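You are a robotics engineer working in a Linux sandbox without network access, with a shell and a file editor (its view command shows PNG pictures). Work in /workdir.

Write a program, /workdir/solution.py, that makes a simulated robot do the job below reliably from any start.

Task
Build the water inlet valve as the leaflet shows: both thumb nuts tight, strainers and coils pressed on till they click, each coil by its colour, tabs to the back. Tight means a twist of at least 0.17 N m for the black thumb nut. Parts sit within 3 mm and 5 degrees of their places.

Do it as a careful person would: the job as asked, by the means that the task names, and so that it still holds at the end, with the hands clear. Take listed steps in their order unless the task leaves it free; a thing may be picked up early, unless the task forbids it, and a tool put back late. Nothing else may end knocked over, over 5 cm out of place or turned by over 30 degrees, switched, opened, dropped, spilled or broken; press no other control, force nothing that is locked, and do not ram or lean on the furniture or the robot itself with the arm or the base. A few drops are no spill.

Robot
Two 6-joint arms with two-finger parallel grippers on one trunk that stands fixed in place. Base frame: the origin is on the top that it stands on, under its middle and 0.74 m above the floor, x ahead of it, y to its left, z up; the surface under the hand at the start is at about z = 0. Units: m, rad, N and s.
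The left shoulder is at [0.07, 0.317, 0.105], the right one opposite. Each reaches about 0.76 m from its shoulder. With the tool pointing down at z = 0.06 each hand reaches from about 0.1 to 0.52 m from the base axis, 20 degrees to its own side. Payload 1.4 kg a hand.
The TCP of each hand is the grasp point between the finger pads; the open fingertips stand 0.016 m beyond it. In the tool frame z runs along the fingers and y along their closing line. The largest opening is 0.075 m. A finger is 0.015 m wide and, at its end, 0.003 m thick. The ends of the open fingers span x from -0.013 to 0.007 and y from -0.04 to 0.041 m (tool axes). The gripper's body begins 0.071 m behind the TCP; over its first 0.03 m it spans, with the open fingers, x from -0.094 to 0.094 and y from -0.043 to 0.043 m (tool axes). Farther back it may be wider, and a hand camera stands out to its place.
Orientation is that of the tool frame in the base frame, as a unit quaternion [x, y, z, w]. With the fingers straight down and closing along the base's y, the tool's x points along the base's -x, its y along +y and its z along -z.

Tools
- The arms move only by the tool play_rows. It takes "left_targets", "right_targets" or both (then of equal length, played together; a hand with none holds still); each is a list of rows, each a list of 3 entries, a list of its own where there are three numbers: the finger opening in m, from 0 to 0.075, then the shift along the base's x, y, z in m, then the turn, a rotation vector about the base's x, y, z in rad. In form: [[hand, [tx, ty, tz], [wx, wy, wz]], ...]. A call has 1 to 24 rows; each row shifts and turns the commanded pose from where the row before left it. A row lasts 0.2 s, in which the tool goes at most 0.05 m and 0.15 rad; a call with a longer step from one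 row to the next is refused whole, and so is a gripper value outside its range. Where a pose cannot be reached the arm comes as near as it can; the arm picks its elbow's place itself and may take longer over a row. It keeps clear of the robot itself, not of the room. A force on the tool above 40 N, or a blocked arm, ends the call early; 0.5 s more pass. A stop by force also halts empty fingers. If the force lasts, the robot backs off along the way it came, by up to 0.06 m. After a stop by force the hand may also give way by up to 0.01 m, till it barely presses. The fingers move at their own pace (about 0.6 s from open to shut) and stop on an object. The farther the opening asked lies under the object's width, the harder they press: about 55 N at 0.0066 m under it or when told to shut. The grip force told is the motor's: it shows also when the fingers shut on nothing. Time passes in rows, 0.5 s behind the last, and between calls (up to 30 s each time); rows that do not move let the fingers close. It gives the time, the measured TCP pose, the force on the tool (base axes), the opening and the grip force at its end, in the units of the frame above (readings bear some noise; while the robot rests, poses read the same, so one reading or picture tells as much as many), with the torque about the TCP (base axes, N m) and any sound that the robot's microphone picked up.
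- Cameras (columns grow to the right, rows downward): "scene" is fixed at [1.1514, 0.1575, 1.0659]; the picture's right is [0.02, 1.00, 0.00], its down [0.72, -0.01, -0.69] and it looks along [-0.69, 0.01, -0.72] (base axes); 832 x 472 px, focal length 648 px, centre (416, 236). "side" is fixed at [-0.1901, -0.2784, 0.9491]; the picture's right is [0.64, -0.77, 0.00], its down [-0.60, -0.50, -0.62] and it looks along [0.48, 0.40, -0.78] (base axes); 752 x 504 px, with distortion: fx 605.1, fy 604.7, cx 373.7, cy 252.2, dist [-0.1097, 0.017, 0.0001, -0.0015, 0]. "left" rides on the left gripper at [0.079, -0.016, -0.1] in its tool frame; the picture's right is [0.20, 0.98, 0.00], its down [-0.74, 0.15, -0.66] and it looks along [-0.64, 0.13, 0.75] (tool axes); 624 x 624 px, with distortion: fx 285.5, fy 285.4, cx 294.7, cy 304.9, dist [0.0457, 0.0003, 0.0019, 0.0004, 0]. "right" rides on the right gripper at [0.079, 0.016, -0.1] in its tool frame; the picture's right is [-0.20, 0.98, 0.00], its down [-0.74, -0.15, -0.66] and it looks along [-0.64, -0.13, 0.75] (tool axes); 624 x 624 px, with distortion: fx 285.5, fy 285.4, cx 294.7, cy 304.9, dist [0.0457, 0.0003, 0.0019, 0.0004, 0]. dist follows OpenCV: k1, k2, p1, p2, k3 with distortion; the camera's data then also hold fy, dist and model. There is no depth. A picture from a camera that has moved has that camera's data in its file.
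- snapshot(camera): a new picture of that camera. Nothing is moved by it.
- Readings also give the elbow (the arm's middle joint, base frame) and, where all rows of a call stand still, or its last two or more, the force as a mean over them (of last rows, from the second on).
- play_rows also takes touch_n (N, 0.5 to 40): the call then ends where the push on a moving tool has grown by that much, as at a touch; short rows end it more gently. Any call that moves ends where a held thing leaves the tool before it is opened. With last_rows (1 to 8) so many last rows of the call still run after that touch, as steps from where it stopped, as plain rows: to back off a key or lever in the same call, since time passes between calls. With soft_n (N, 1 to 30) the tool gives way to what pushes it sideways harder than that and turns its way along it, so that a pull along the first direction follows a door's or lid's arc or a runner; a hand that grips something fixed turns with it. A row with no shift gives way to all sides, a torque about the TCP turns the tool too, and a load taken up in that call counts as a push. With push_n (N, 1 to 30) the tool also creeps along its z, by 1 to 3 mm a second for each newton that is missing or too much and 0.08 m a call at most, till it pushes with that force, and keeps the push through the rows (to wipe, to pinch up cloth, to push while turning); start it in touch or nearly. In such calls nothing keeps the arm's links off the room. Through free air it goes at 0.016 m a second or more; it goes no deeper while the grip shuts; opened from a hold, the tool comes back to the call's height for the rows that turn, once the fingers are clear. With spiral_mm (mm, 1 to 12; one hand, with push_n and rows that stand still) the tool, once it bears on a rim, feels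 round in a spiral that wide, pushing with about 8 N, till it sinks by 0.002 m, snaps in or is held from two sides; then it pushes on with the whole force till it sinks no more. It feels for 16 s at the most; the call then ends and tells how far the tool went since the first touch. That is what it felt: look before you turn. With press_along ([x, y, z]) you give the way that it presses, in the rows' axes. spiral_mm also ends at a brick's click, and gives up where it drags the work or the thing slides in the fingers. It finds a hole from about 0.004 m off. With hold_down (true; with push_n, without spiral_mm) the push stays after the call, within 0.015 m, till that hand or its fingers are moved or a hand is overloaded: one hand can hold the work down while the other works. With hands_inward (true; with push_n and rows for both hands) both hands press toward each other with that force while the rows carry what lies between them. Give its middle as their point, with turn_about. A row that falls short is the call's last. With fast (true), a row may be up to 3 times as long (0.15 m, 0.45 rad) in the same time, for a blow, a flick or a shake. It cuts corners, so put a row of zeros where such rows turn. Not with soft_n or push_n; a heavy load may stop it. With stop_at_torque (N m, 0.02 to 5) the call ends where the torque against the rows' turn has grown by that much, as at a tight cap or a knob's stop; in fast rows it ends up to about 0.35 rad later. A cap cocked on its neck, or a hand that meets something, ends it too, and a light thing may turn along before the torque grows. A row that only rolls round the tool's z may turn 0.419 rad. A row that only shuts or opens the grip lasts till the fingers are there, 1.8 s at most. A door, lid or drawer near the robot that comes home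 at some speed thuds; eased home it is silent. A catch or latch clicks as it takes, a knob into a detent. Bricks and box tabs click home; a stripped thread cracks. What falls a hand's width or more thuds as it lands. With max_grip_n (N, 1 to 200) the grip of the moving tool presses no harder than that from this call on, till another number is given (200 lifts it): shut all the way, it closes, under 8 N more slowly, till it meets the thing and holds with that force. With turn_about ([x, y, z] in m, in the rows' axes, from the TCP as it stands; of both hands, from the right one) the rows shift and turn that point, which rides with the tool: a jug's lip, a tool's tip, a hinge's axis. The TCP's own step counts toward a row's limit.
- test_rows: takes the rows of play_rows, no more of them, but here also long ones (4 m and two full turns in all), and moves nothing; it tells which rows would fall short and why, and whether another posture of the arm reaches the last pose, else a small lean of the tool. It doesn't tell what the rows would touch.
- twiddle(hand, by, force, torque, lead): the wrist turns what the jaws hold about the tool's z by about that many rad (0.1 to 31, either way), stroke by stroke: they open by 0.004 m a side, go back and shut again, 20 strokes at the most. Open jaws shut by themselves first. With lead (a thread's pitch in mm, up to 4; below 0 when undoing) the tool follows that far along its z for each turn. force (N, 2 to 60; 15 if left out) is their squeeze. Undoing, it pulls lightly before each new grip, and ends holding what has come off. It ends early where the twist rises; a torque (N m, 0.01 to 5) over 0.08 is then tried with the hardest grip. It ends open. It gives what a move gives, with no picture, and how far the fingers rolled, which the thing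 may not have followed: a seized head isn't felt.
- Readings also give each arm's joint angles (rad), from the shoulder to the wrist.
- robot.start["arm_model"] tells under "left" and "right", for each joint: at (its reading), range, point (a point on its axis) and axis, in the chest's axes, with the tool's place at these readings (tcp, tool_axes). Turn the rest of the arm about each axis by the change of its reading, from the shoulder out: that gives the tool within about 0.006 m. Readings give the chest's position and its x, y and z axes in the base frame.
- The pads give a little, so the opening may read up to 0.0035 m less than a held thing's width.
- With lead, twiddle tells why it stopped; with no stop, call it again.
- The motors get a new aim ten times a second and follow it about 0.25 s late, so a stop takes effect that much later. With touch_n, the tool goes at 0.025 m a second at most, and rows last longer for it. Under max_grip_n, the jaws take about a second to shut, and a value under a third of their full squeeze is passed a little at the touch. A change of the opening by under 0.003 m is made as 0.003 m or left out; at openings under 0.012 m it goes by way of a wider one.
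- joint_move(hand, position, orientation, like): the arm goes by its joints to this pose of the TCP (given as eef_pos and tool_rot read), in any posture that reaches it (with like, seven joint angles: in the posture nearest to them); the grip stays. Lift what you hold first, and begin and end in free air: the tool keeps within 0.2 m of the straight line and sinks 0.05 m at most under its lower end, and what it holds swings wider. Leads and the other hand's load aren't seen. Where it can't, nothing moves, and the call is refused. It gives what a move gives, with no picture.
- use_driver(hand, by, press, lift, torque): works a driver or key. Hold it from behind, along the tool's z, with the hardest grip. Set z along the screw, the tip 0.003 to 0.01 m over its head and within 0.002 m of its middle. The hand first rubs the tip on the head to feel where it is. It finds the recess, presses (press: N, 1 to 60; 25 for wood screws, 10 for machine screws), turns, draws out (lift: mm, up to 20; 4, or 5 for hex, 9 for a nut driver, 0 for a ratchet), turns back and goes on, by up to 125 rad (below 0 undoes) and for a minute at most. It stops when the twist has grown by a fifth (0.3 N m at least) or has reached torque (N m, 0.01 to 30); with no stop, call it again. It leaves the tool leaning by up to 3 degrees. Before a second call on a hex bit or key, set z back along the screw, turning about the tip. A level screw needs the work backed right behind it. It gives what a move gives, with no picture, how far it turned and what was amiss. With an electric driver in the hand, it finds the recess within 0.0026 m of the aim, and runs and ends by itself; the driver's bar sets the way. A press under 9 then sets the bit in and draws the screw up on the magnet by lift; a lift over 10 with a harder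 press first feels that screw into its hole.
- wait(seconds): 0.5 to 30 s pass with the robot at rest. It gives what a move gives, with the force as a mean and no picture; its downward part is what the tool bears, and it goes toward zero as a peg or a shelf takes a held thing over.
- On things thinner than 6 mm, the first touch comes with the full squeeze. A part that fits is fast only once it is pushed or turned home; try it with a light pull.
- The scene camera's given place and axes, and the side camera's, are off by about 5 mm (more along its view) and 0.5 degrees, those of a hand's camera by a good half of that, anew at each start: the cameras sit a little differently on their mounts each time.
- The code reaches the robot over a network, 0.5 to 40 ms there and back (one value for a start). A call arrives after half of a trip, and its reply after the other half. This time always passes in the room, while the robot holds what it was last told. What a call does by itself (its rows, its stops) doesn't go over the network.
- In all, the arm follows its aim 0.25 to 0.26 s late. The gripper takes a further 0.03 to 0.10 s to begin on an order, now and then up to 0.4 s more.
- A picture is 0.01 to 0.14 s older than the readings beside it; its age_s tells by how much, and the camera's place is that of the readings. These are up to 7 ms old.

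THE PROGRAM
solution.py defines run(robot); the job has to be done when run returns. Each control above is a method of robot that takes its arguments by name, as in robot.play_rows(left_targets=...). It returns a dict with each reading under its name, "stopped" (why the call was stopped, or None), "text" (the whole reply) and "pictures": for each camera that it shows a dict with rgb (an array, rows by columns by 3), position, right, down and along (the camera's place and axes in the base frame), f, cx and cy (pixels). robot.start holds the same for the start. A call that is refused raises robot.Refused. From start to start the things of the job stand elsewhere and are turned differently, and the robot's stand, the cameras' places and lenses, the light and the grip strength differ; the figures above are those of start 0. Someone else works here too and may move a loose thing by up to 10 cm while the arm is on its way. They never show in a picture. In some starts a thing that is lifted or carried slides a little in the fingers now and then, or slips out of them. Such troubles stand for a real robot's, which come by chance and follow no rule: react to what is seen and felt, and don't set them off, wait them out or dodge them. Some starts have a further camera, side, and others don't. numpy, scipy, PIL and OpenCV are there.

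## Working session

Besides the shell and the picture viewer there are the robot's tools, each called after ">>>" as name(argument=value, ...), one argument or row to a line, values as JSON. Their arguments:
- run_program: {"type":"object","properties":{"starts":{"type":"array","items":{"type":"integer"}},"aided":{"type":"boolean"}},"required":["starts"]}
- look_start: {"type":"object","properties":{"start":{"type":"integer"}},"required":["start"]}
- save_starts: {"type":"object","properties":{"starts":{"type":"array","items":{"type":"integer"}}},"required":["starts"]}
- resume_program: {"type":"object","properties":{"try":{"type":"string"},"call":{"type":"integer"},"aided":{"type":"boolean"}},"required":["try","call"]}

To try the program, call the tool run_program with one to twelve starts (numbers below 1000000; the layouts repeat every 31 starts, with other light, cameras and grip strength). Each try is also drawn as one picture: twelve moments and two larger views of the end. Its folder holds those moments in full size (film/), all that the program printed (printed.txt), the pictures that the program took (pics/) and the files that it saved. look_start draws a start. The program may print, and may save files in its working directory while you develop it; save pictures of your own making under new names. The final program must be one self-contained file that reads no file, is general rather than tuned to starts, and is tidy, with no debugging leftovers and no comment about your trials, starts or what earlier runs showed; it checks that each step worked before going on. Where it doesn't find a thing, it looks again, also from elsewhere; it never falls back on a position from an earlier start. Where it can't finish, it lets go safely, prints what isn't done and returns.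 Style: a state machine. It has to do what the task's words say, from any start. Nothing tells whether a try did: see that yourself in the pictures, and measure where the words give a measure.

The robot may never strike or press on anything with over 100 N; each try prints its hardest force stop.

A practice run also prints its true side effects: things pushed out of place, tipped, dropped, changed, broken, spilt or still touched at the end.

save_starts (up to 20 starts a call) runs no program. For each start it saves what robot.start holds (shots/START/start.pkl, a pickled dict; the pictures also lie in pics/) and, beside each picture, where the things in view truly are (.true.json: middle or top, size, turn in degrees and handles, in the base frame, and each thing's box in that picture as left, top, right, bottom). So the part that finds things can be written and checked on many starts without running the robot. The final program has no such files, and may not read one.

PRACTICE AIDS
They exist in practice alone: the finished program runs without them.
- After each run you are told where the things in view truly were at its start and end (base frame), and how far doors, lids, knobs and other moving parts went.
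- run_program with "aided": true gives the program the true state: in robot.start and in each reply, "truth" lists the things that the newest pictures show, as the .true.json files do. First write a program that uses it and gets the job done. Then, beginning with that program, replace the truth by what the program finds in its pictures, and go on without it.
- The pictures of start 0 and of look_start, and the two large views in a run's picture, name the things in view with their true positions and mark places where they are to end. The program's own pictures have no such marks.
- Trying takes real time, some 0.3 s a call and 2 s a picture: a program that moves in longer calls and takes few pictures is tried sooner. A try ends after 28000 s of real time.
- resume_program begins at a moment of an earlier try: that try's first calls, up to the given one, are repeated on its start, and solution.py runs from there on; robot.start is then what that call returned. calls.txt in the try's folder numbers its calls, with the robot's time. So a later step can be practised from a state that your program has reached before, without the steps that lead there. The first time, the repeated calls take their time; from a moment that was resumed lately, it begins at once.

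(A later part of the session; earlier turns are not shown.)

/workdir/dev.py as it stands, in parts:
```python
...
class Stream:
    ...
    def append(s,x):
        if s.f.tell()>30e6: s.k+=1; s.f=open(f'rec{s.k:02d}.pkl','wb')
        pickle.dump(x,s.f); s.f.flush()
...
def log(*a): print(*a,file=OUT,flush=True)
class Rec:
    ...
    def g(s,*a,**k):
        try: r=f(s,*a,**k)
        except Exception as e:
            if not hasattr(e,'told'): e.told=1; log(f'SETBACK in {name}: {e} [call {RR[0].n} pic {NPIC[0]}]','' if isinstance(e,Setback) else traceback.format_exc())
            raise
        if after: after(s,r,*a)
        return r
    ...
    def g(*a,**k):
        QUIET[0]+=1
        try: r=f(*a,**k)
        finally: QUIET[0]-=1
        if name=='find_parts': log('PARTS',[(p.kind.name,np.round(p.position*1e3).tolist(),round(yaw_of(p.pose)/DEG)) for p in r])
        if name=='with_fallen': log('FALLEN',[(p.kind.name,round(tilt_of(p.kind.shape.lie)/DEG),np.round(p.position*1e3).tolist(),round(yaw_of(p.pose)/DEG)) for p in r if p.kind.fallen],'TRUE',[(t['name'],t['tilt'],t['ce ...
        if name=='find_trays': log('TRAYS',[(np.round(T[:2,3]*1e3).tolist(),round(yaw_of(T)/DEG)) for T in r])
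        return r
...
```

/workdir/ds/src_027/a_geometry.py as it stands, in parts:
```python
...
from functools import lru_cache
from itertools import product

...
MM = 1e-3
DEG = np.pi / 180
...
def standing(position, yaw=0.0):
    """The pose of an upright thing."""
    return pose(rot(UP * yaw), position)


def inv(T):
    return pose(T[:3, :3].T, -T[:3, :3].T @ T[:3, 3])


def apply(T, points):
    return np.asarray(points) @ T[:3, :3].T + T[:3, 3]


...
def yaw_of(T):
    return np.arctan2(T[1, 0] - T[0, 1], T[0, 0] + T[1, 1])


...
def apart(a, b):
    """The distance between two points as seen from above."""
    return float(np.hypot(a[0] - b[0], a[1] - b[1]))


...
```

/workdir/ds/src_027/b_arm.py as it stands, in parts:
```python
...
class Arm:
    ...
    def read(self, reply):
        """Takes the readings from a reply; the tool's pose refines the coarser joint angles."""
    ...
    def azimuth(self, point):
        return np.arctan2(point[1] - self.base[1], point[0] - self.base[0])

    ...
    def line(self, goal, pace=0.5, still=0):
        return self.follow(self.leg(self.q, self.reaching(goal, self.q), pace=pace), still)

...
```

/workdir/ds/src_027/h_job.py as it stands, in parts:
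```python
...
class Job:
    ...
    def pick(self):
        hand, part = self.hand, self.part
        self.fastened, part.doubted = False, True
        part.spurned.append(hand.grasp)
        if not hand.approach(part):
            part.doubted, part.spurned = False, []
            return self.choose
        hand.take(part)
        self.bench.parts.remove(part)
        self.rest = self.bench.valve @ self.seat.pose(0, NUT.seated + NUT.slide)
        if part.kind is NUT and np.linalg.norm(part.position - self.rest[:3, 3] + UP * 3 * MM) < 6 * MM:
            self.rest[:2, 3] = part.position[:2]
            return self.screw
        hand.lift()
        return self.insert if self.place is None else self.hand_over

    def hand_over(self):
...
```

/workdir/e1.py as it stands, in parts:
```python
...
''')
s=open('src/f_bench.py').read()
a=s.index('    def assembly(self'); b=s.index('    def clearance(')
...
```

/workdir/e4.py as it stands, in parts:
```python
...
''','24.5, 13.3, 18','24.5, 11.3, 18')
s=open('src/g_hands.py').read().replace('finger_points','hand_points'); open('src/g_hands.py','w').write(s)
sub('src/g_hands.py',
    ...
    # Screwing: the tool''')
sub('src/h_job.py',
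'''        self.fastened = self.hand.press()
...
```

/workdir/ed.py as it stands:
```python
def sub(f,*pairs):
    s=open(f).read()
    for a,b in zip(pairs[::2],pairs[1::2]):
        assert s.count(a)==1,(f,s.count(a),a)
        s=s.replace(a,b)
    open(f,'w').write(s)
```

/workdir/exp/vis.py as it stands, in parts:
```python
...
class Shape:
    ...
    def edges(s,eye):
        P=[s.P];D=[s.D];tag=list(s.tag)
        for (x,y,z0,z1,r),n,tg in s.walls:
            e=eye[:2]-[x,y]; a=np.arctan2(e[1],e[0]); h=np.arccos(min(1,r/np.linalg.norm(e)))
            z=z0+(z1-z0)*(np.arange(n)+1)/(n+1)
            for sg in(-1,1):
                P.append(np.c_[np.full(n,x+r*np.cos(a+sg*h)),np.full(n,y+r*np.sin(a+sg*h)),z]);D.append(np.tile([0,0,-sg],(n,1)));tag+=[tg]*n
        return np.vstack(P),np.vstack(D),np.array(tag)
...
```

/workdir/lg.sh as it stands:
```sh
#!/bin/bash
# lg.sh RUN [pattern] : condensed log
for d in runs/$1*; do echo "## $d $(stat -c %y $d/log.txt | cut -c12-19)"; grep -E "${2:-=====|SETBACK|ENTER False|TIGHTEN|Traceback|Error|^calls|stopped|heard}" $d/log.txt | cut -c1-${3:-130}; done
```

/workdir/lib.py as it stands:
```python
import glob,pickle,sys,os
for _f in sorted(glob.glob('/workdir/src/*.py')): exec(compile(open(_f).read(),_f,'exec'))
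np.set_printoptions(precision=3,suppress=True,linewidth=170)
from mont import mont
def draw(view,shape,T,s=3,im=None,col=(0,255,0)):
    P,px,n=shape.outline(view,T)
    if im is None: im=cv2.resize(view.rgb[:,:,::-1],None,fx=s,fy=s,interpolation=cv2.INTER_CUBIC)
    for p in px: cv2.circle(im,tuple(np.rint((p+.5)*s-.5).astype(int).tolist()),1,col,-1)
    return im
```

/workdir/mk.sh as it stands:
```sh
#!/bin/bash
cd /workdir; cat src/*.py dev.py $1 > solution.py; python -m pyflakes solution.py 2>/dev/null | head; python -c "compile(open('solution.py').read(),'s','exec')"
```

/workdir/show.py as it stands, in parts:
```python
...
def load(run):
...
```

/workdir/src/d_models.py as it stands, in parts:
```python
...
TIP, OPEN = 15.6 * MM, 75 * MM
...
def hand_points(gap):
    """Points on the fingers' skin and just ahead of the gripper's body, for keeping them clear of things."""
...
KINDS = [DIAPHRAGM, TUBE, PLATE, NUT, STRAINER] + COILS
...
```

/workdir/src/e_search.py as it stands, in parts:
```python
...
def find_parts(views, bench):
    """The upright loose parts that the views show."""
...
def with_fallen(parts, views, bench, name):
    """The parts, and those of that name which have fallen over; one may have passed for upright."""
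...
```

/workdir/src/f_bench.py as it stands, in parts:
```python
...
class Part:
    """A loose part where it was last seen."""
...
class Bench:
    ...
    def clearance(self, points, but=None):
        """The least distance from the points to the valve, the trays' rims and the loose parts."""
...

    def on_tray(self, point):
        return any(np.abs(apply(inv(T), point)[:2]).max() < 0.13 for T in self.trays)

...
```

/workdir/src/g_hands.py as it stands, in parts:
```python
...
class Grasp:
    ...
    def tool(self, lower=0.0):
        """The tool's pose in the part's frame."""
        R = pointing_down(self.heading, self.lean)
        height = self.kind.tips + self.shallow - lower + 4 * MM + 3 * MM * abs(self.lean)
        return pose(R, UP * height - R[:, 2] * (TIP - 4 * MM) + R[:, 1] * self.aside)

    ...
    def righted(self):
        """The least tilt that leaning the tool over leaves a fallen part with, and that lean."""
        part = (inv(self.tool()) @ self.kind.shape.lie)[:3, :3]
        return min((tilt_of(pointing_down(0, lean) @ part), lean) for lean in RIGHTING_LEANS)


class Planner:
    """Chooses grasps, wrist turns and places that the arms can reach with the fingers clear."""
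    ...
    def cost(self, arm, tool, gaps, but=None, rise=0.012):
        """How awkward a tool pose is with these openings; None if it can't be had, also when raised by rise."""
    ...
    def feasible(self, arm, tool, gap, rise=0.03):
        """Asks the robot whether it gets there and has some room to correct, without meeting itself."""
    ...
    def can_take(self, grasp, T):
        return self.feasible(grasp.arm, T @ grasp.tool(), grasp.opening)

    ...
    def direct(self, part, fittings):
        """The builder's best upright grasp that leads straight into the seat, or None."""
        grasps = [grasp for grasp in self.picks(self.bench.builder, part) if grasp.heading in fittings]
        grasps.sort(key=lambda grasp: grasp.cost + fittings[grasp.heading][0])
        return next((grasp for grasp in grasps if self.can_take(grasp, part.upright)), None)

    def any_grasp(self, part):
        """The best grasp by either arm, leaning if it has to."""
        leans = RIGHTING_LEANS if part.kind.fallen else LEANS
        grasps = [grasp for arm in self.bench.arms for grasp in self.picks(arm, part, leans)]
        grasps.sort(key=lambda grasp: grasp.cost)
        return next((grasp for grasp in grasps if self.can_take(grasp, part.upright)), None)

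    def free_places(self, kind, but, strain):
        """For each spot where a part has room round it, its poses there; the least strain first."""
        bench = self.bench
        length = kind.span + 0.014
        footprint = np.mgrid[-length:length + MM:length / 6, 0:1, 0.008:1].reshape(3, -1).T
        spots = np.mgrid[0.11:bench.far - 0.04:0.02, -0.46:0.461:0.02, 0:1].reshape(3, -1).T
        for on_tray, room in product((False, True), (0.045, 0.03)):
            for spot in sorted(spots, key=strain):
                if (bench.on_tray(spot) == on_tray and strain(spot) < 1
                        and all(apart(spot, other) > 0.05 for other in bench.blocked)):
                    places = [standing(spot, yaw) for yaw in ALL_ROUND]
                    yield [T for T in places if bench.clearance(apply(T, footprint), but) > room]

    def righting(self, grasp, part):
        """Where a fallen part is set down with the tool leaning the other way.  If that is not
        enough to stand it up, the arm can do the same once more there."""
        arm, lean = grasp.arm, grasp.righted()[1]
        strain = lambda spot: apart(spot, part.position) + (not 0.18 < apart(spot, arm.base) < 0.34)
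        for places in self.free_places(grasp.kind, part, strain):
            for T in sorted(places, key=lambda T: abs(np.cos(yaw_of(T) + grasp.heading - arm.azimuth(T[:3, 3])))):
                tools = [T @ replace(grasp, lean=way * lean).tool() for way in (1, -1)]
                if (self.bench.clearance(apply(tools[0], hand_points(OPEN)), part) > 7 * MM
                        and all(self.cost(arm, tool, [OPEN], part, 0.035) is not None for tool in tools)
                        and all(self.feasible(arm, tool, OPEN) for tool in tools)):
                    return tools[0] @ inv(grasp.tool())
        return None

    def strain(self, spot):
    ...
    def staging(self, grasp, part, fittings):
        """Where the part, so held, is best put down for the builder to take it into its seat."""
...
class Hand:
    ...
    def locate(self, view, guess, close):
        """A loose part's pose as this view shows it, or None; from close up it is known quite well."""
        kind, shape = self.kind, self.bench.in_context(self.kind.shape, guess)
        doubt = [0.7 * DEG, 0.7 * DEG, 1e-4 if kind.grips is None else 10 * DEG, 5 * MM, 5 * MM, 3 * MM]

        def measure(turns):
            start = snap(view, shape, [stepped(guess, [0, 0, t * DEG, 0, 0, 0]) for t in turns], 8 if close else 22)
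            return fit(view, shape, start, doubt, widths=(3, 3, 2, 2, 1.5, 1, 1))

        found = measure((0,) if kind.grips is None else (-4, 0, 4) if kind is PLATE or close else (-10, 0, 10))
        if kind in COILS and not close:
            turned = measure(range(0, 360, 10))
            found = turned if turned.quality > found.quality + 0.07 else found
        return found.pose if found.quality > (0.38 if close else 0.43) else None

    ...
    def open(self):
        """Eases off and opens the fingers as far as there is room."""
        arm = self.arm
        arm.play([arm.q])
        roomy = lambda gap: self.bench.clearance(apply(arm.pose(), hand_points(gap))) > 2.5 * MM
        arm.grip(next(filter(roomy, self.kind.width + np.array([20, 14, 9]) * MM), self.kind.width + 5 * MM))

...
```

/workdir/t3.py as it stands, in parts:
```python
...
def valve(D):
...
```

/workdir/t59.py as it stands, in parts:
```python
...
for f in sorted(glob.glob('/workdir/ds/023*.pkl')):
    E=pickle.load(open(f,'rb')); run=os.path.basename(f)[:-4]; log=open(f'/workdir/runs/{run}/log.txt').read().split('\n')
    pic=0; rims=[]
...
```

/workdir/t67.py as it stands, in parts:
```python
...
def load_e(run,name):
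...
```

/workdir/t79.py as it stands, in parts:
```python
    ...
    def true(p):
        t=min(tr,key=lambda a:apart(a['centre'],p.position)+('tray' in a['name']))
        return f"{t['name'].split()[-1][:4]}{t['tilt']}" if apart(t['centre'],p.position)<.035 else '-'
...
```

```bash
cd /workdir && ./lg.sh 027 'NO PLACE|NO WAY|DROPPED|LOST|SKIP|SETBACK|END|NOT FOUND' 110; ls runs/027*/ | head -40; nproc; cat t79.py
```

```text
## runs/027_start22 07:35:57
SKIP the red coil slipped out of the fingers
DROPPED thumb nut call 215
DROPPED diaphragm call 314
DROPPED white coil call 349
DROPPED guide tube call 445
SETBACK in hand_over: the right arm was stopped on its way [call 486 pic 80] 
SETBACK in pick: the guide tube slipped out of the fingers [call 952 pic 93] 
NO WAY True
NO PLACE
DROPPED blue coil call 2053
DROPPED thumb nut call 2163
NO PLACE
## runs/027_start24 07:24:26
DROPPED red coil call 148
DROPPED thumb nut call 252
NO PLACE
DROPPED white coil call 371
DROPPED guide tube call 441
NO PLACE
DROPPED blue coil call 593
NO WAY False
DROPPED thumb nut call 627
NO PLACE
## runs/027_start28 07:31:21
SKIP the red coil is no longer where it was
DROPPED thumb nut call 177
DROPPED diaphragm call 238
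NO WAY True
SKIP the white coil slipped out of the fingers
DROPPED guide tube call 1276
SETBACK in pick: the guide tube is no longer where it was [call 1320 pic 60] 
SETBACK in pick: the guide tube is no longer where it was [call 1366 pic 65] 
SETBACK in hand_over: the right arm was stopped on its way [call 1405 pic 71] 
NOT FOUND
NO WAY False
DROPPED strainer call 1477
DROPPED blue coil call 1581
DROPPED thumb nut call 1613
DROPPED strainer call 1665
NOT FOUND
LOST
END guide tube [0.219, 0.004, 0.016] 106 [-0.009, 0.041]
END strainer [0.431, 0.236, 0.011] 62 [-0.008, 0.03]
## runs/027_start46 07:11:44
DROPPED red coil call 151
NO WAY False
NO PLACE
NO PLACE
NO PLACE
DROPPED guide tube call 187
NO PLACE
NO PLACE
NO PLACE
NO PLACE
runs/027_start22/:
calls.txt
film
film.png
log.txt
pics
printed.txt
rec00.pkl
rec01.pkl
rec02.pkl
s035_red_coil.pkl
s039_thumb_nut.pkl
s045_thumb_nut.pkl
s051_thumb_nut.pkl
s056_diaphragm.pkl
s060_white_coil.pkl
s066_white_coil.pkl
s072_white_coil.pkl
s077_guide_tube.pkl
s084_guide_tube.pkl
s091_guide_tube.pkl
s096_guide_tube.pkl
s101_blue_coil.pkl
s108_blue_coil.pkl
s112_thumb_nut.pkl
s118_thumb_nut.pkl
s124_thumb_nut.pkl
solution.py

runs/027_start24/:
calls.txt
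film
film.png
log.txt
pics
printed.txt
rec00.pkl
rec01.pkl
s034_red_coil.pkl
s042_red_coil.pkl
2
__name__='x'; exec(open('/workdir/t67.py').read())
import time
_s=support; LOG=[]
def support(views,part):
    r=_s(views,part); LOG.append((r,part)); return r
def desc(p): return f"{p.kind.name.split()[-1][:4]}{round(tilt_of(p.kind.shape.lie)/DEG) if p.kind.fallen else ''}"
for f in sorted(glob.glob(f'runs/{sys.argv[1]}/s[0-9]*.pkl'))[int(sys.argv[2])::2]:
    run,nm=f.split('/')[1],f.split('/')[2][:-4]; name=nm[5:].replace('_',' ')
    b,views,tr=load_e(run,nm)
    def true(p):
        t=min(tr,key=lambda a:apart(a['centre'],p.position)+('tray' in a['name']))
        return f"{t['name'].split()[-1][:4]}{t['tilt']}" if apart(t['centre'],p.position)<.035 else '-'
    ps=find_parts(views,b); t0=time.time(); LOG.clear(); r=with_fallen(ps,views,b,name)
    T=[a['tilt'] for a in tr if name in a['name'] and a['tilt']>20]
    best={}
    for s,p in sorted(LOG,key=lambda e:-e[0]):
        if p.kind.name==name and s>6 and (p.kind.fallen or true(p)[4:]!='0' or 1): best.setdefault((desc(p),id(p.kind),true(p)),round(s))
    print(run[2:].replace('_start','/'),nm,T,'%.0fs'%(time.time()-t0),'=>',[(desc(p),true(p)) for p in r if p.kind.fallen or true(p).rstrip('0123456789')!=desc(p) ],'|',' '.join(f'{k[0]}@{k[2]}:{v}' for k,v in list(best.items())[:5]),flush=True)
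```

```bash
cd /workdir && ls runs/027_start46/*.pkl; cat dsl.py; cat > t80.py <<'E'
__name__='x'; exec(open('/workdir/t67.py').read())
import time
from collections import Counter
run,nm=sys.argv[1:3]; name=nm[5:].replace('_',' ')
b,views,tr=load_e(run,nm)
print('valve',b.valve[:2,3],yaw_of(b.valve)/DEG,'trays',[(T[:2,3],yaw_of(T)/DEG) for T in b.trays],'far',b.far)
E
python t80.py 027_start46 $(basename $(ls runs/027_start46/s0*.pkl | head -1) .pkl); grep -E 'PARTS|FALLEN' runs/027_start46/log.txt | cut -c1-700
```

```text
runs/027_start46/rec00.pkl
runs/027_start46/s034_red_coil.pkl
runs/027_start46/s038_guide_tube.pkl
runs/027_start46/s044_guide_tube.pkl
exec(open('/workdir/lib.py').read())
def entries(fn,runs='*',pics=None):
    for f in sorted(glob.glob(f'/workdir/ds/{runs}.pkl')):
        for e in pickle.load(open(f,'rb')):
            if e['fn']==fn and (pics is None or e['pic'] in pics): e['run']=os.path.basename(f)[:-4].replace('_start','/'); yield e
def view_of(e):
    v=View({**e['raw'],'rgb':cv2.imdecode(e['raw']['rgb'],1)}); v.camera=e['camera']; v.tool=e['tool']; v.hidden=cv2.imdecode(e['hidden'],0); return v
def bench_of(e):
    b=Bench.__new__(Bench); b.valve=e['valve']; b.parts=[]; b.trays=[]
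    b.seats=[Seat(kind,np.array([x*MM,y*MM,kind.seated]),d) for (kind,x,y),d in zip(LEAFLET,e['done'])]; return b
def tile(ims,c=None,name='s'):
    H=max(i.shape[0] for i in ims); W=max(i.shape[1] for i in ims); c=c or max(1,min(len(ims),1750//W))
    out=np.zeros((H*((len(ims)+c-1)//c),W*c,3),np.uint8)
    for i,im in enumerate(ims): out[i//c*H:i//c*H+im.shape[0],i%c*W:i%c*W+im.shape[1]]=im
    cv2.imwrite(f'/workdir/v/{name}.png',out)
def label(im,t): cv2.putText(im,str(t),(4,16),0,.55,(0,255,255),2); return im
def draw2(v,shape,T,s=2,box=None):
    P,px,n=shape.outline(v,T); o,w=nearest_edges(v,px,n,1); good=w*(np.abs(o)<.8)
    x0,y0,x1,y1=box or (0,0,624,624)
    im=cv2.resize(np.ascontiguousarray(v.rgb[y0:y1,x0:x1,::-1]),None,fx=s,fy=s,interpolation=cv2.INTER_CUBIC)
    for p,g in zip(px,good): cv2.circle(im,tuple(np.rint((p-[x0,y0]+.5)*s-.5).astype(int).tolist()),1,(0,255,0) if g>.5 else (0,0,255),-1)
    return im
valve [ 0.239 -0.079] -22.616859345035017 trays [(array([0.282, 0.214]), np.float64(0.0)), (array([ 0.282, -0.35 ]), np.float64(0.0))] far 0.412
PARTS [('strainer', [345.0, 223.0, 1.0], 0), ('strainer', [345.0, 153.0, 1.0], 0), ('diaphragm', [200.0, 254.0, 2.0], 0), ('guide tube', [275.0, 208.0, 2.0], 0), ('guide tube', [276.0, 280.0, 2.0], 0), ('diaphragm', [205.0, 138.0, 3.0], 0), ('guide tube', [275.0, 140.0, 2.0], 0), ('thumb nut', [369.0, -294.0, 2.0], 0), ('blue coil', [206.0, -279.0, 5.0], -90), ('red coil', [205.0, -352.0, 3.0], -91), ('thumb nut', [370.0, -372.0, 3.0], 0), ('clamp plate', [304.0, -353.0, 13.0], 90), ('diaphragm', [13.0, 169.0, 1.0], 0), ('white coil', [170.0, -457.0, 8.0], 35)]
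PARTS [('blue coil', [204.0, -280.0, 5.0], -91), ('thumb nut', [371.0, -370.0, 3.0], 0), ('white coil', [170.0, -458.0, 7.0], 35), ('thumb nut', [368.0, -292.0, 3.0], 0), ('clamp plate', [303.0, -352.0, 14.0], 90)]
FALLEN [('red coil', 90, [199.0, -397.0, 2.0], -135)] TRUE [('red coil', 90, [0.205, -0.402, 0.024])]
PARTS [('diaphragm', [199.0, 255.0, 2.0], 0), ('guide tube', [274.0, 281.0, 1.0], 0), ('strainer', [343.0, 226.0, 1.0], 0)]
FALLEN [('guide tube', 106, [299.0, 372.0, 2.0], -44)] TRUE [('guide tube', 0, [0.276, 0.28, 0.027]), ('guide tube', 0, [0.276, 0.21, 0.027]), ('guide tube', 106, [0.307, 0.361, 0.012])]
PARTS [('guide tube', [275.0, 282.0, 2.0], 0), ('guide tube', [276.0, 437.0, 0.0], 0), ('diaphragm', [200.0, 255.0, 2.0], 0), ('guide tube', [275.0, 212.0, 1.0], 0)]
FALLEN [] TRUE [('guide tube', 0, [0.276, 0.28, 0.027]), ('guide tube', 0, [0.276, 0.21, 0.027]), ('guide tube', 0, [0.278, 0.435, 0.023])]
```

View /workdir/runs/027_start46/film.png

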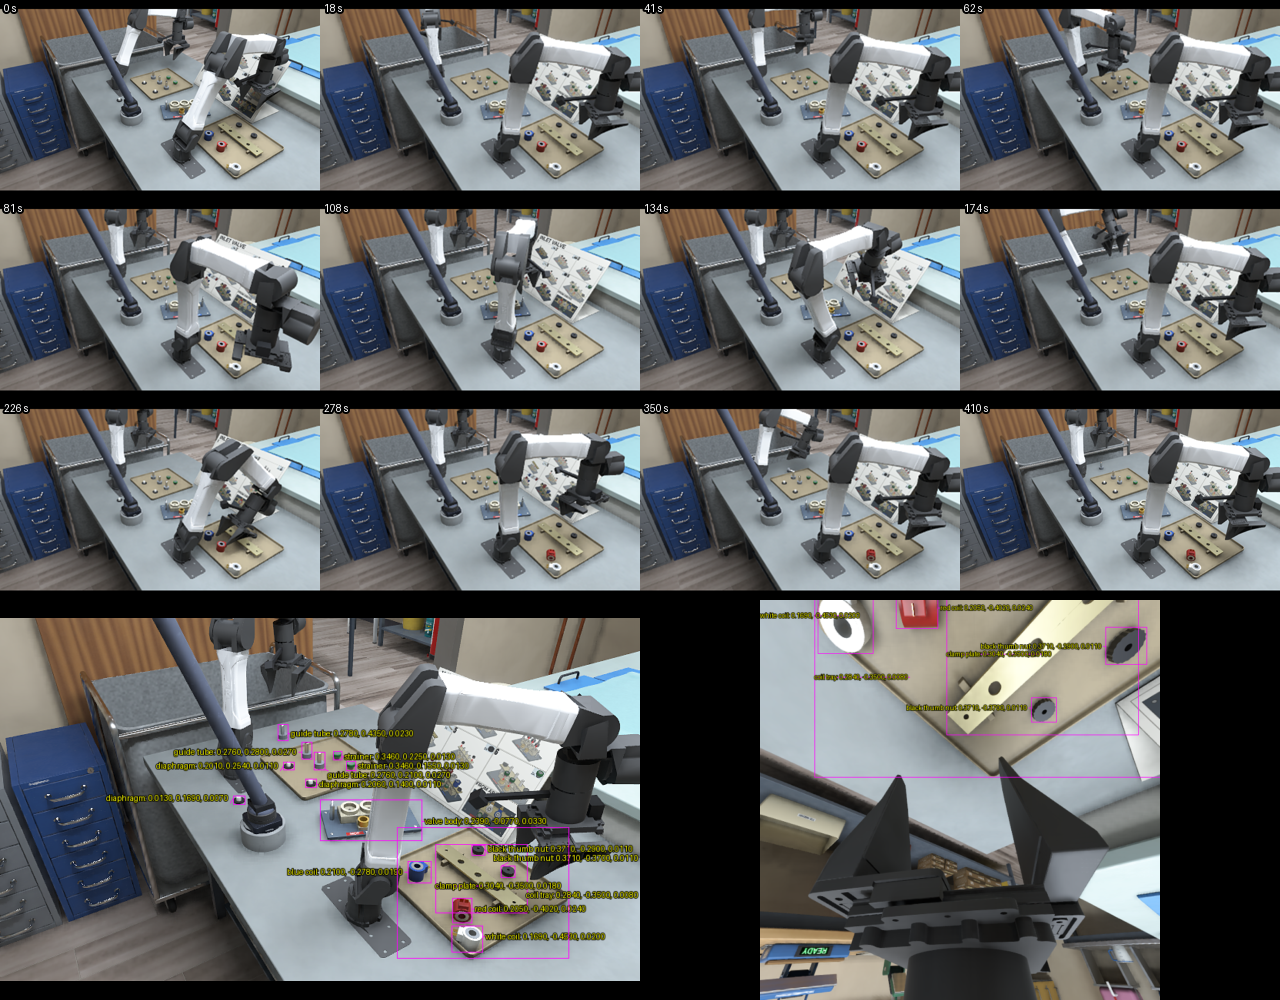

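```bash
cd /workdir && python - <<'E'
import json,glob,collections
names=collections.Counter()
for f in glob.glob('shots/*/pics/*scene*.true.json'):
    d=json.load(open(f))
    d=d if isinstance(d,list) else d.get('things',d)
    for a in d: names[a['name']]+=1
print(names)
import cv2,numpy as np,pickle
ims=[]
for s in range(31):
    st=pickle.load(open(f'shots/{s}/start.pkl','rb')); p=st['pictures']['scene']
    R=np.array([p['right'],p['down'],p['along']]); g=np.mgrid[-0.15:0.7:0.005,0.9:-0.9:-0.005]; P=np.stack([g[0],g[1],0*g[0]],-1)-p['position']; c=P@R.T
    u=(c[...,0]/c[...,2]*p['f']+p['cx']).astype('f'); v=(c[...,1]/c[...,2]*p['f']+p['cy']).astype('f')
    im=cv2.remap(p['rgb'][...,::-1].copy(),u,v,1)[::-1].copy()
    for y in (-.62,.62): cv2.line(im,(int((0.9-y)/.005),0),(int((0.9-y)/.005),170),(0,0,255),1)
    cv2.putText(im,str(s),(3,14),0,.5,(0,255,255),2); ims.append(im)
ims.append(ims[0]*0)
cv2.imwrite('v/s.png',np.vstack([np.hstack(ims[i:i+4]) for i in range(0,32,4)]))
E
```

```text
Counter({'diaphragm': 120, 'guide tube': 120, 'black thumb nut': 80, 'strainer': 80, 'valve body': 40, 'clamp plate': 40, 'red coil': 40, 'white coil': 40, 'blue coil': 40, 'coil tray': 19, 'seal tray': 17, 'valve leaflet': 4})
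```

View /workdir/v/s.png

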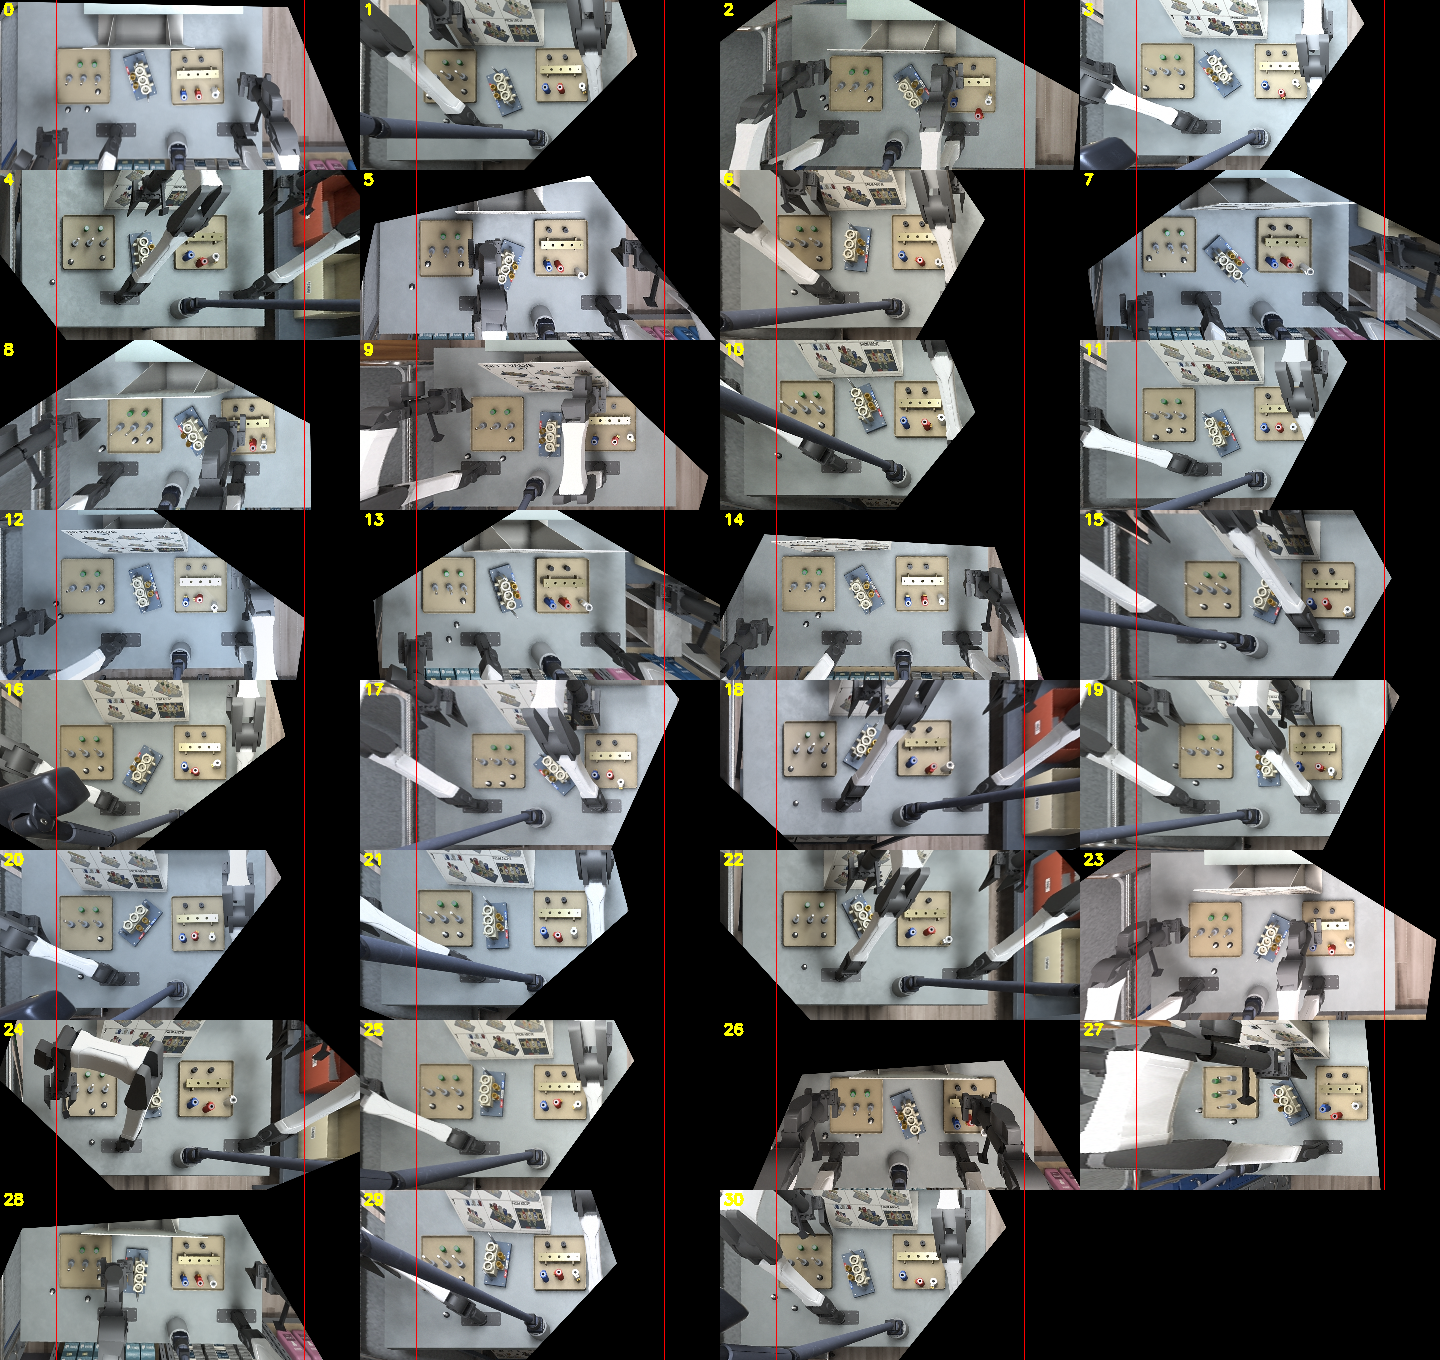

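```bash
cd /workdir && python - <<'E'
from ed import sub
sub('src/a_geometry.py','from itertools import product','from itertools import islice, product')
sub('src/f_bench.py','''    def on_tray(self, point):''','''    def ground(self):
        """Spots where a part may be put down: on the trays and round them, well within the table's edges."""
        sides = [T[1, 3] for T in self.trays + [self.valve]]
        return np.mgrid[0.09:self.far - 0.04:0.02, min(sides) - 0.22:max(sides) + 0.23:0.02, 0:1].reshape(3, -1).T

    def on_tray(self, point):''')
sub('src/g_hands.py','''        spots = np.mgrid[0.11:bench.far - 0.04:0.02, -0.46:0.461:0.02, 0:1].reshape(3, -1).T
        for on_tray, room in product((False, True), (0.045, 0.03)):
            for spot in sorted(spots, key=strain):''','''        for on_tray, room in product((False, True), (0.045, 0.03)):
            for spot in sorted(bench.ground(), key=strain):''',
'''        return next((grasp for grasp in grasps if self.can_take(grasp, part.upright)), None)

    def free_places''','''        return next((grasp for grasp in grasps[:60] + grasps[60::8] if self.can_take(grasp, part.upright)), None)

    def free_places''',
'''        arm, lean = grasp.arm, grasp.righted()[1]
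        strain = lambda spot: apart(spot, part.position) + (not 0.18 < apart(spot, arm.base) < 0.34)
        for places in self.free_places(grasp.kind, part, strain):
            for T in sorted(places, key=lambda T: abs(np.cos(yaw_of(T) + grasp.heading - arm.azimuth(T[:3, 3])))):
                tools = [T @ replace(grasp, lean=way * lean).tool() for way in (1, -1)]
                if (self.bench.clearance(apply(tools[0], hand_points(OPEN)), part) > 7 * MM
                        and all(self.cost(arm, tool, [OPEN], part, 0.035) is not None for tool in tools)
                        and all(self.feasible(arm, tool, OPEN) for tool in tools)):
                    return tools[0] @ inv(grasp.tool())
        return None
''','''        arm, (tilt, lean) = grasp.arm, grasp.righted()
        leaning = [replace(grasp, lean=way * lean).tool() for way in ((1, -1) if tilt > 0.4 else (1,))]

        def strain(spot):
            return (0.5 * apart(spot, part.position) + 2 * max(0.0, 0.24 - apart(spot, (0, 0)))
                    + 2 * max(0.0, apart(spot, arm.base) - 0.33) + (not 0.18 < apart(spot, arm.base) < 0.42))

        def suits(T):
            return (self.bench.clearance(apply(T @ leaning[0], hand_points(grasp.opening)), part) > 6 * MM
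                    and all(self.cost(arm, T @ tool, [grasp.opening], part, 0.035) is not None for tool in leaning))

        for places in self.free_places(grasp.kind, part, strain):
            places.sort(key=lambda T: abs(np.cos(yaw_of(T) + grasp.heading - arm.azimuth(T[:3, 3]))))
            for T in islice(filter(suits, places), 2):
                if all(self.feasible(arm, T @ tool, grasp.opening) for tool in leaning):
                    return T @ leaning[0] @ inv(grasp.tool())
        return None
''',
'''        return found.pose if found.quality > (0.38 if close else 0.43) else None''',
'''        return found.pose if found.quality > (0.38 if close else 0.43) - 0.08 * kind.fallen else None''')
sub('src/h_job.py','''        return self.insert if self.place is None else self.hand_over
''','''        return self.insert if self.place is None else self.put_aside if part.kind.fallen else self.hand_over
''')
E
cat > t80.py <<'E'
__name__='x'; exec(open('/workdir/t67.py').read())
import time
Planner.feasible=lambda *a,**k:True
for f in sys.argv[1:]:
    run,nm=f.split('/')[1],f.split('/')[2][:-4]; name=nm[5:].replace('_',' ')
    b,views,tr=load_e(run,nm)
    allp=eval([l for l in open(f'runs/{run}/log.txt') if l.startswith('PARTS')][0][6:])
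    b.parts=[Part(next(k for k in KINDS if k.name==n),standing(np.array(p)*MM,y*DEG)) for n,p,y in allp if n!=name]
    r=with_fallen(find_parts(views,b),views,b,name); pl=Planner(b)
    for p in r:
        if p.kind.fallen:
            b.parts.append(p)
            t0=time.time(); g=pl.any_grasp(p); T=g and pl.staging(g,p,{})
            print(run,nm,p.position,round(yaw_of(p.pose)/DEG),g and (g.arm.side,round(g.heading/DEG),g.lean,round(g.cost,1),round(g.righted()[0]/DEG),g.righted()[1]),None if T is None else (T[:3,3],round(yaw_of(T)/DEG)),'%.0fs'%(time.time()-t0),flush=True)
E
grep -E 'NO WAY|FALLEN' -B0 runs/027_start24/log.txt | cut -c1-150; ls runs/027_start2[48]/s*.pkl | tr '\n' ' '
```

```text
FALLEN [('red coil', 90, [139.0, -79.0, 0.0], 9)] TRUE [('red coil', 90, [0.147, -0.071, 0.015])]
--
FALLEN [] TRUE [('red coil', 0, [0.127, -0.096, 0.015])]
--
FALLEN [('thumb nut', 180, [370.0, -352.0, 1.0], 0)] TRUE []
--
FALLEN [('thumb nut', 90, [362.0, -361.0, 3.0], 91)] TRUE []
--
FALLEN [] TRUE []
--
FALLEN [('white coil', 90, [277.0, -279.0, 0.0], -72)] TRUE [('white coil', 90, [0.29, -0.278, 0.015])]
--
FALLEN [] TRUE [('white coil', 0, [0.271, -0.304, 0.015])]
--
FALLEN [('guide tube', 106, [155.0, 99.0, 2.0], -29)] TRUE [('guide tube', 0, [0.326, 0.53, 0.027]), ('guide tube', 106, [0.178, 0.091, 0.012]), ('gui
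--
FALLEN [] TRUE [('guide tube', 0, [0.326, 0.53, 0.027]), ('guide tube', 0, [0.208, -0.399, 0.023]), ('guide tube', 0, [0.326, 0.39, 0.027])]
--
FALLEN [('blue coil', 90, [150.0, 464.0, 6.0], 136)] TRUE [('blue coil', 90, [0.154, 0.457, 0.02])]
--
NO WAY False
--
FALLEN [] TRUE []
runs/027_start24/s034_red_coil.pkl runs/027_start24/s042_red_coil.pkl runs/027_start24/s046_thumb_nut.pkl runs/027_start24/s052_thumb_nut.pkl runs/027_start24/s058_thumb_nut.pkl runs/027_start24/s062_white_coil.pkl runs/027_start24/s068_white_coil.pkl runs/027_start24/s073_guide_tube.pkl runs/027_start24/s080_guide_tube.pkl runs/027_start24/s084_blue_coil.pkl runs/027_start24/s088_thumb_nut.pkl runs/027_start28/s034_red_coil.pkl runs/027_start28/s038_thumb_nut.pkl runs/027_start28/s044_thumb_nut.pkl runs/027_start28/s049_diaphragm.pkl runs/027_start28/s053_white_coil.pkl runs/027_start28/s058_guide_tube.pkl runs/027_start28/s063_guide_tube.pkl runs/027_start28/s068_guide_tube.pkl runs/027_start28/s075_guide_tube.pkl runs/027_start28/s078_guide_tube.pkl runs/027_start28/s083_strainer.pkl runs/027_start28/s090_strainer.pkl runs/027_start28/s095_blue_coil.pkl runs/027_start28/s099_thumb_nut.pkl runs/027_start28/s103_strainer.pkl runs/027_start28/s105_strainer.pkl 
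```

```bash
cd /workdir && (python t80.py runs/027_start46/s034_red_coil.pkl runs/027_start46/s038_guide_tube.pkl runs/027_start24/s084_blue_coil.pkl runs/027_start24/s073_guide_tube.pkl runs/027_start24/s046_thumb_nut.pkl runs/027_start24/s062_white_coil.pkl & python t80.py runs/027_start28/s049_diaphragm.pkl runs/027_start28/s078_guide_tube.pkl runs/027_start28/s083_strainer.pkl runs/027_start22/s060_white_coil.pkl runs/027_start22/s101_blue_coil.pkl runs/027_start24/s034_red_coil.pkl; wait) 2>&1 | cut -c1-220
```

```text
027_start46 s034_red_coil [ 0.205 -0.403  0.003] -135 ('right', 180, 0.69, np.float64(3.4), 11, -0.69) (array([ 0.223, -0.53 ,  0.011]), 0) 2s
027_start28 s078_guide_tube [ 0.214 -0.019  0.003] 88 ('left', 180, 0.69, np.float64(9.5), 27, -0.69) (array([0.177, 0.094, 0.011]), 180) 4s
027_start46 s038_guide_tube [0.291 0.373 0.002] -46 ('left', 0, -0.46, np.float64(13.6), 40, 0.69) (array([0.298, 0.395, 0.012]), -60) 2s
027_start28 s083_strainer [0.108 0.079 0.003] 0 ('left', 285, 0.69, np.float64(21.1), 101, -0.69) (array([0.183, 0.094, 0.006]), 75) 10s
027_start24 s084_blue_coil [ 0.143  0.457 -0.003] 136 ('left', 0, -0.69, np.float64(3.1), 11, 0.69) (array([0.157, 0.475, 0.023]), -15) 3s
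027_start24 s073_guide_tube [0.155 0.099 0.002] -29 ('right', 180, 0.6, np.float64(6.9), 32, -0.69) (array([ 0.221, -0.289,  0.01 ]), 135) 4s
027_start22 s060_white_coil [ 0.248 -0.311  0.001] -90 ('right', 0, -0.69, np.float64(21.2), 101, 0.69) (array([ 0.253, -0.305,  0.009]), 75) 2s
027_start24 s046_thumb_nut [ 0.37  -0.352  0.002] 0 ('right', 0, 0.69, np.float64(21.2), 101, -0.69) (array([ 0.37 , -0.311,  0.006]), -90) 2s
027_start24 s062_white_coil [ 0.277 -0.279  0.   ] -71 ('right', 0, -0.69, np.float64(3.1), 11, 0.69) (array([ 0.285, -0.278,  0.012]), 0) 2s
027_start22 s101_blue_coil [0.068 0.078 0.002] 151 ('left', 180, 0.69, np.float64(3.2), 11, -0.69) (array([0.204, 0.12 , 0.012]), -15) 5s
027_start24 s034_red_coil [ 0.14  -0.079 -0.   ] 9 ('right', 0, -0.46, np.float64(5.2), 24, 0.69) (array([ 0.239, -0.307,  0.009]), -45) 5s
```

```bash
cd /workdir && grep -E 'FALLEN|TRUTH|NO WAY' runs/027_start28/log.txt | cut -c1-260 | head -30;  grep -E 'FALLEN|TRUTH|NO WAY' runs/027_start22/log.txt | grep -A1 -E 'diaph|tube'| cut -c1-200 | head -30
```

```text
FALLEN [] TRUE [('red coil', 0, [0.301, -0.133, 0.019])]
TRUTH [(0, (0.301, -0.133, 0.019))]
FALLEN [('thumb nut', 180, [388.0, -327.0, 2.0], 0)] TRUE []
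TRUTH []
FALLEN [] TRUE []
TRUTH []
FALLEN [('diaphragm', 134, [-22.0, 10.0, 3.0], 91)] TRUE [('diaphragm', 0, [0.141, 0.449, 0.007]), ('diaphragm', 0, [0.089, 0.135, 0.007]), ('diaphragm', 0, [0.256, 0.39, 0.011])]
TRUTH [(0, (0.089, 0.135, 0.007)), (0, (0.141, 0.449, 0.007)), (0, (0.256, 0.39, 0.011))]
NO WAY True
FALLEN [] TRUE [('white coil', 0, [0.274, -0.155, 0.019])]
TRUTH [(0, (0.274, -0.155, 0.019))]
FALLEN [('guide tube', 106, [180.0, 82.0, 2.0], 0)] TRUE [('guide tube', 0, [0.326, 0.53, 0.027]), ('guide tube', 106, [0.201, 0.087, 0.012]), ('guide tube', 0, [0.326, 0.39, 0.027])]
TRUTH [(0, (0.326, 0.39, 0.027)), (0, (0.326, 0.53, 0.027)), (106, (0.201, 0.087, 0.012))]
FALLEN [('guide tube', 106, [180.0, 85.0, 3.0], 2)] TRUE [('guide tube', 0, [0.326, 0.53, 0.027]), ('guide tube', 106, [0.201, 0.087, 0.012]), ('guide tube', 0, [0.326, 0.39, 0.027])]
TRUTH [(0, (0.326, 0.39, 0.027)), (0, (0.326, 0.53, 0.027)), (106, (0.201, 0.087, 0.012))]
FALLEN [('guide tube', 106, [180.0, 84.0, 4.0], 3)] TRUE [('guide tube', 0, [0.326, 0.53, 0.027]), ('guide tube', 106, [0.201, 0.087, 0.012]), ('guide tube', 0, [0.326, 0.39, 0.027])]
TRUTH [(0, (0.326, 0.39, 0.027)), (0, (0.326, 0.53, 0.027)), (106, (0.201, 0.087, 0.012))]
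FALLEN [] TRUE [('guide tube', 0, [0.326, 0.53, 0.027]), ('guide tube', 106, [0.219, 0.004, 0.016]), ('guide tube', 0, [0.326, 0.39, 0.027])]
TRUTH [(0, (0.326, 0.39, 0.027)), (0, (0.326, 0.53, 0.027)), (106, (0.219, 0.004, 0.016))]
FALLEN [('guide tube', 106, [212.0, -21.0, 4.0], 91)] TRUE [('guide tube', 0, [0.326, 0.53, 0.027]), ('guide tube', 106, [0.219, 0.004, 0.016]), ('guide tube', 0, [0.326, 0.39, 0.027])]
TRUTH [(0, (0.326, 0.39, 0.027)), (0, (0.326, 0.53, 0.027)), (106, (0.219, 0.004, 0.016))]
NO WAY False
FALLEN [('strainer', 180, [109.0, 76.0, 2.0], 0)] TRUE [('strainer', 0, [0.396, 0.475, 0.013]), ('strainer', 180, [0.113, 0.083, 0.009])]
TRUTH [(0, (0.396, 0.475, 0.013)), (180, (0.113, 0.083, 0.009))]
FALLEN [] TRUE [('strainer', 0, [0.396, 0.475, 0.013]), ('strainer', 0, [0.134, -0.109, 0.009])]
TRUTH [(0, (0.134, -0.109, 0.009)), (0, (0.396, 0.475, 0.013))]
FALLEN [] TRUE [('blue coil', 0, [0.28, -0.268, 0.015])]
TRUTH [(0, (0.28, -0.268, 0.015))]
FALLEN [] TRUE []
TRUTH []
FALLEN [] TRUE [('diaphragm', 0, [0.1, 0.484, 0.007]), ('diaphragm', 0, [0.184, 0.168, 0.007]), ('diaphragm', 0, [0.256, 0.39, 0.011])]
TRUTH [(0, (0.1, 0.484, 0.007)), (0, (0.184, 0.168, 0.007)), (0, (0.256, 0.39, 0.011))]
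--
FALLEN [('guide tube', 106, [179.0, 102.0, 2.0], -15)] TRUE [('guide tube', 106, [0.198, 0.102, 0.012]), ('guide tube', 0, [0.326, 0.46, 0.027]), ('guide tube', 0, [0.326, 0.39, 0.027])]
TRUTH [(0, (0.326, 0.39, 0.027)), (0, (0.326, 0.46, 0.027)), (106, (0.198, 0.102, 0.012))]
FALLEN [('guide tube', 106, [158.0, 41.0, 3.0], -159)] TRUE [('guide tube', 106, [0.146, 0.035, 0.012]), ('guide tube', 0, [0.326, 0.46, 0.027]), ('guide tube', 0, [0.326, 0.39, 0.027])]
TRUTH [(0, (0.326, 0.39, 0.027)), (0, (0.326, 0.46, 0.027)), (106, (0.146, 0.035, 0.012))]
FALLEN [('guide tube', 106, [78.0, -164.0, 2.0], 149)] TRUE [('guide tube', 106, [0.061, -0.153, 0.012]), ('guide tube', 0, [0.326, 0.46, 0.027]), ('guide tube', 0, [0.326, 0.39, 0.027])]
TRUTH [(0, (0.326, 0.39, 0.027)), (0, (0.326, 0.46, 0.027)), (106, (0.061, -0.153, 0.012))]
FALLEN [('guide tube', 106, [64.0, -188.0, 1.0], 139)] TRUE [('guide tube', 105, [0.049, -0.174, 0.011]), ('guide tube', 0, [0.326, 0.46, 0.027]), ('guide tube', 0, [0.326, 0.39, 0.027])]
TRUTH [(0, (0.326, 0.39, 0.027)), (0, (0.326, 0.46, 0.027)), (105, (0.049, -0.174, 0.011))]
```

```bash
cd /workdir && ./mk.sh && cp -r src ds/src_028
```

```text
(no output)
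```

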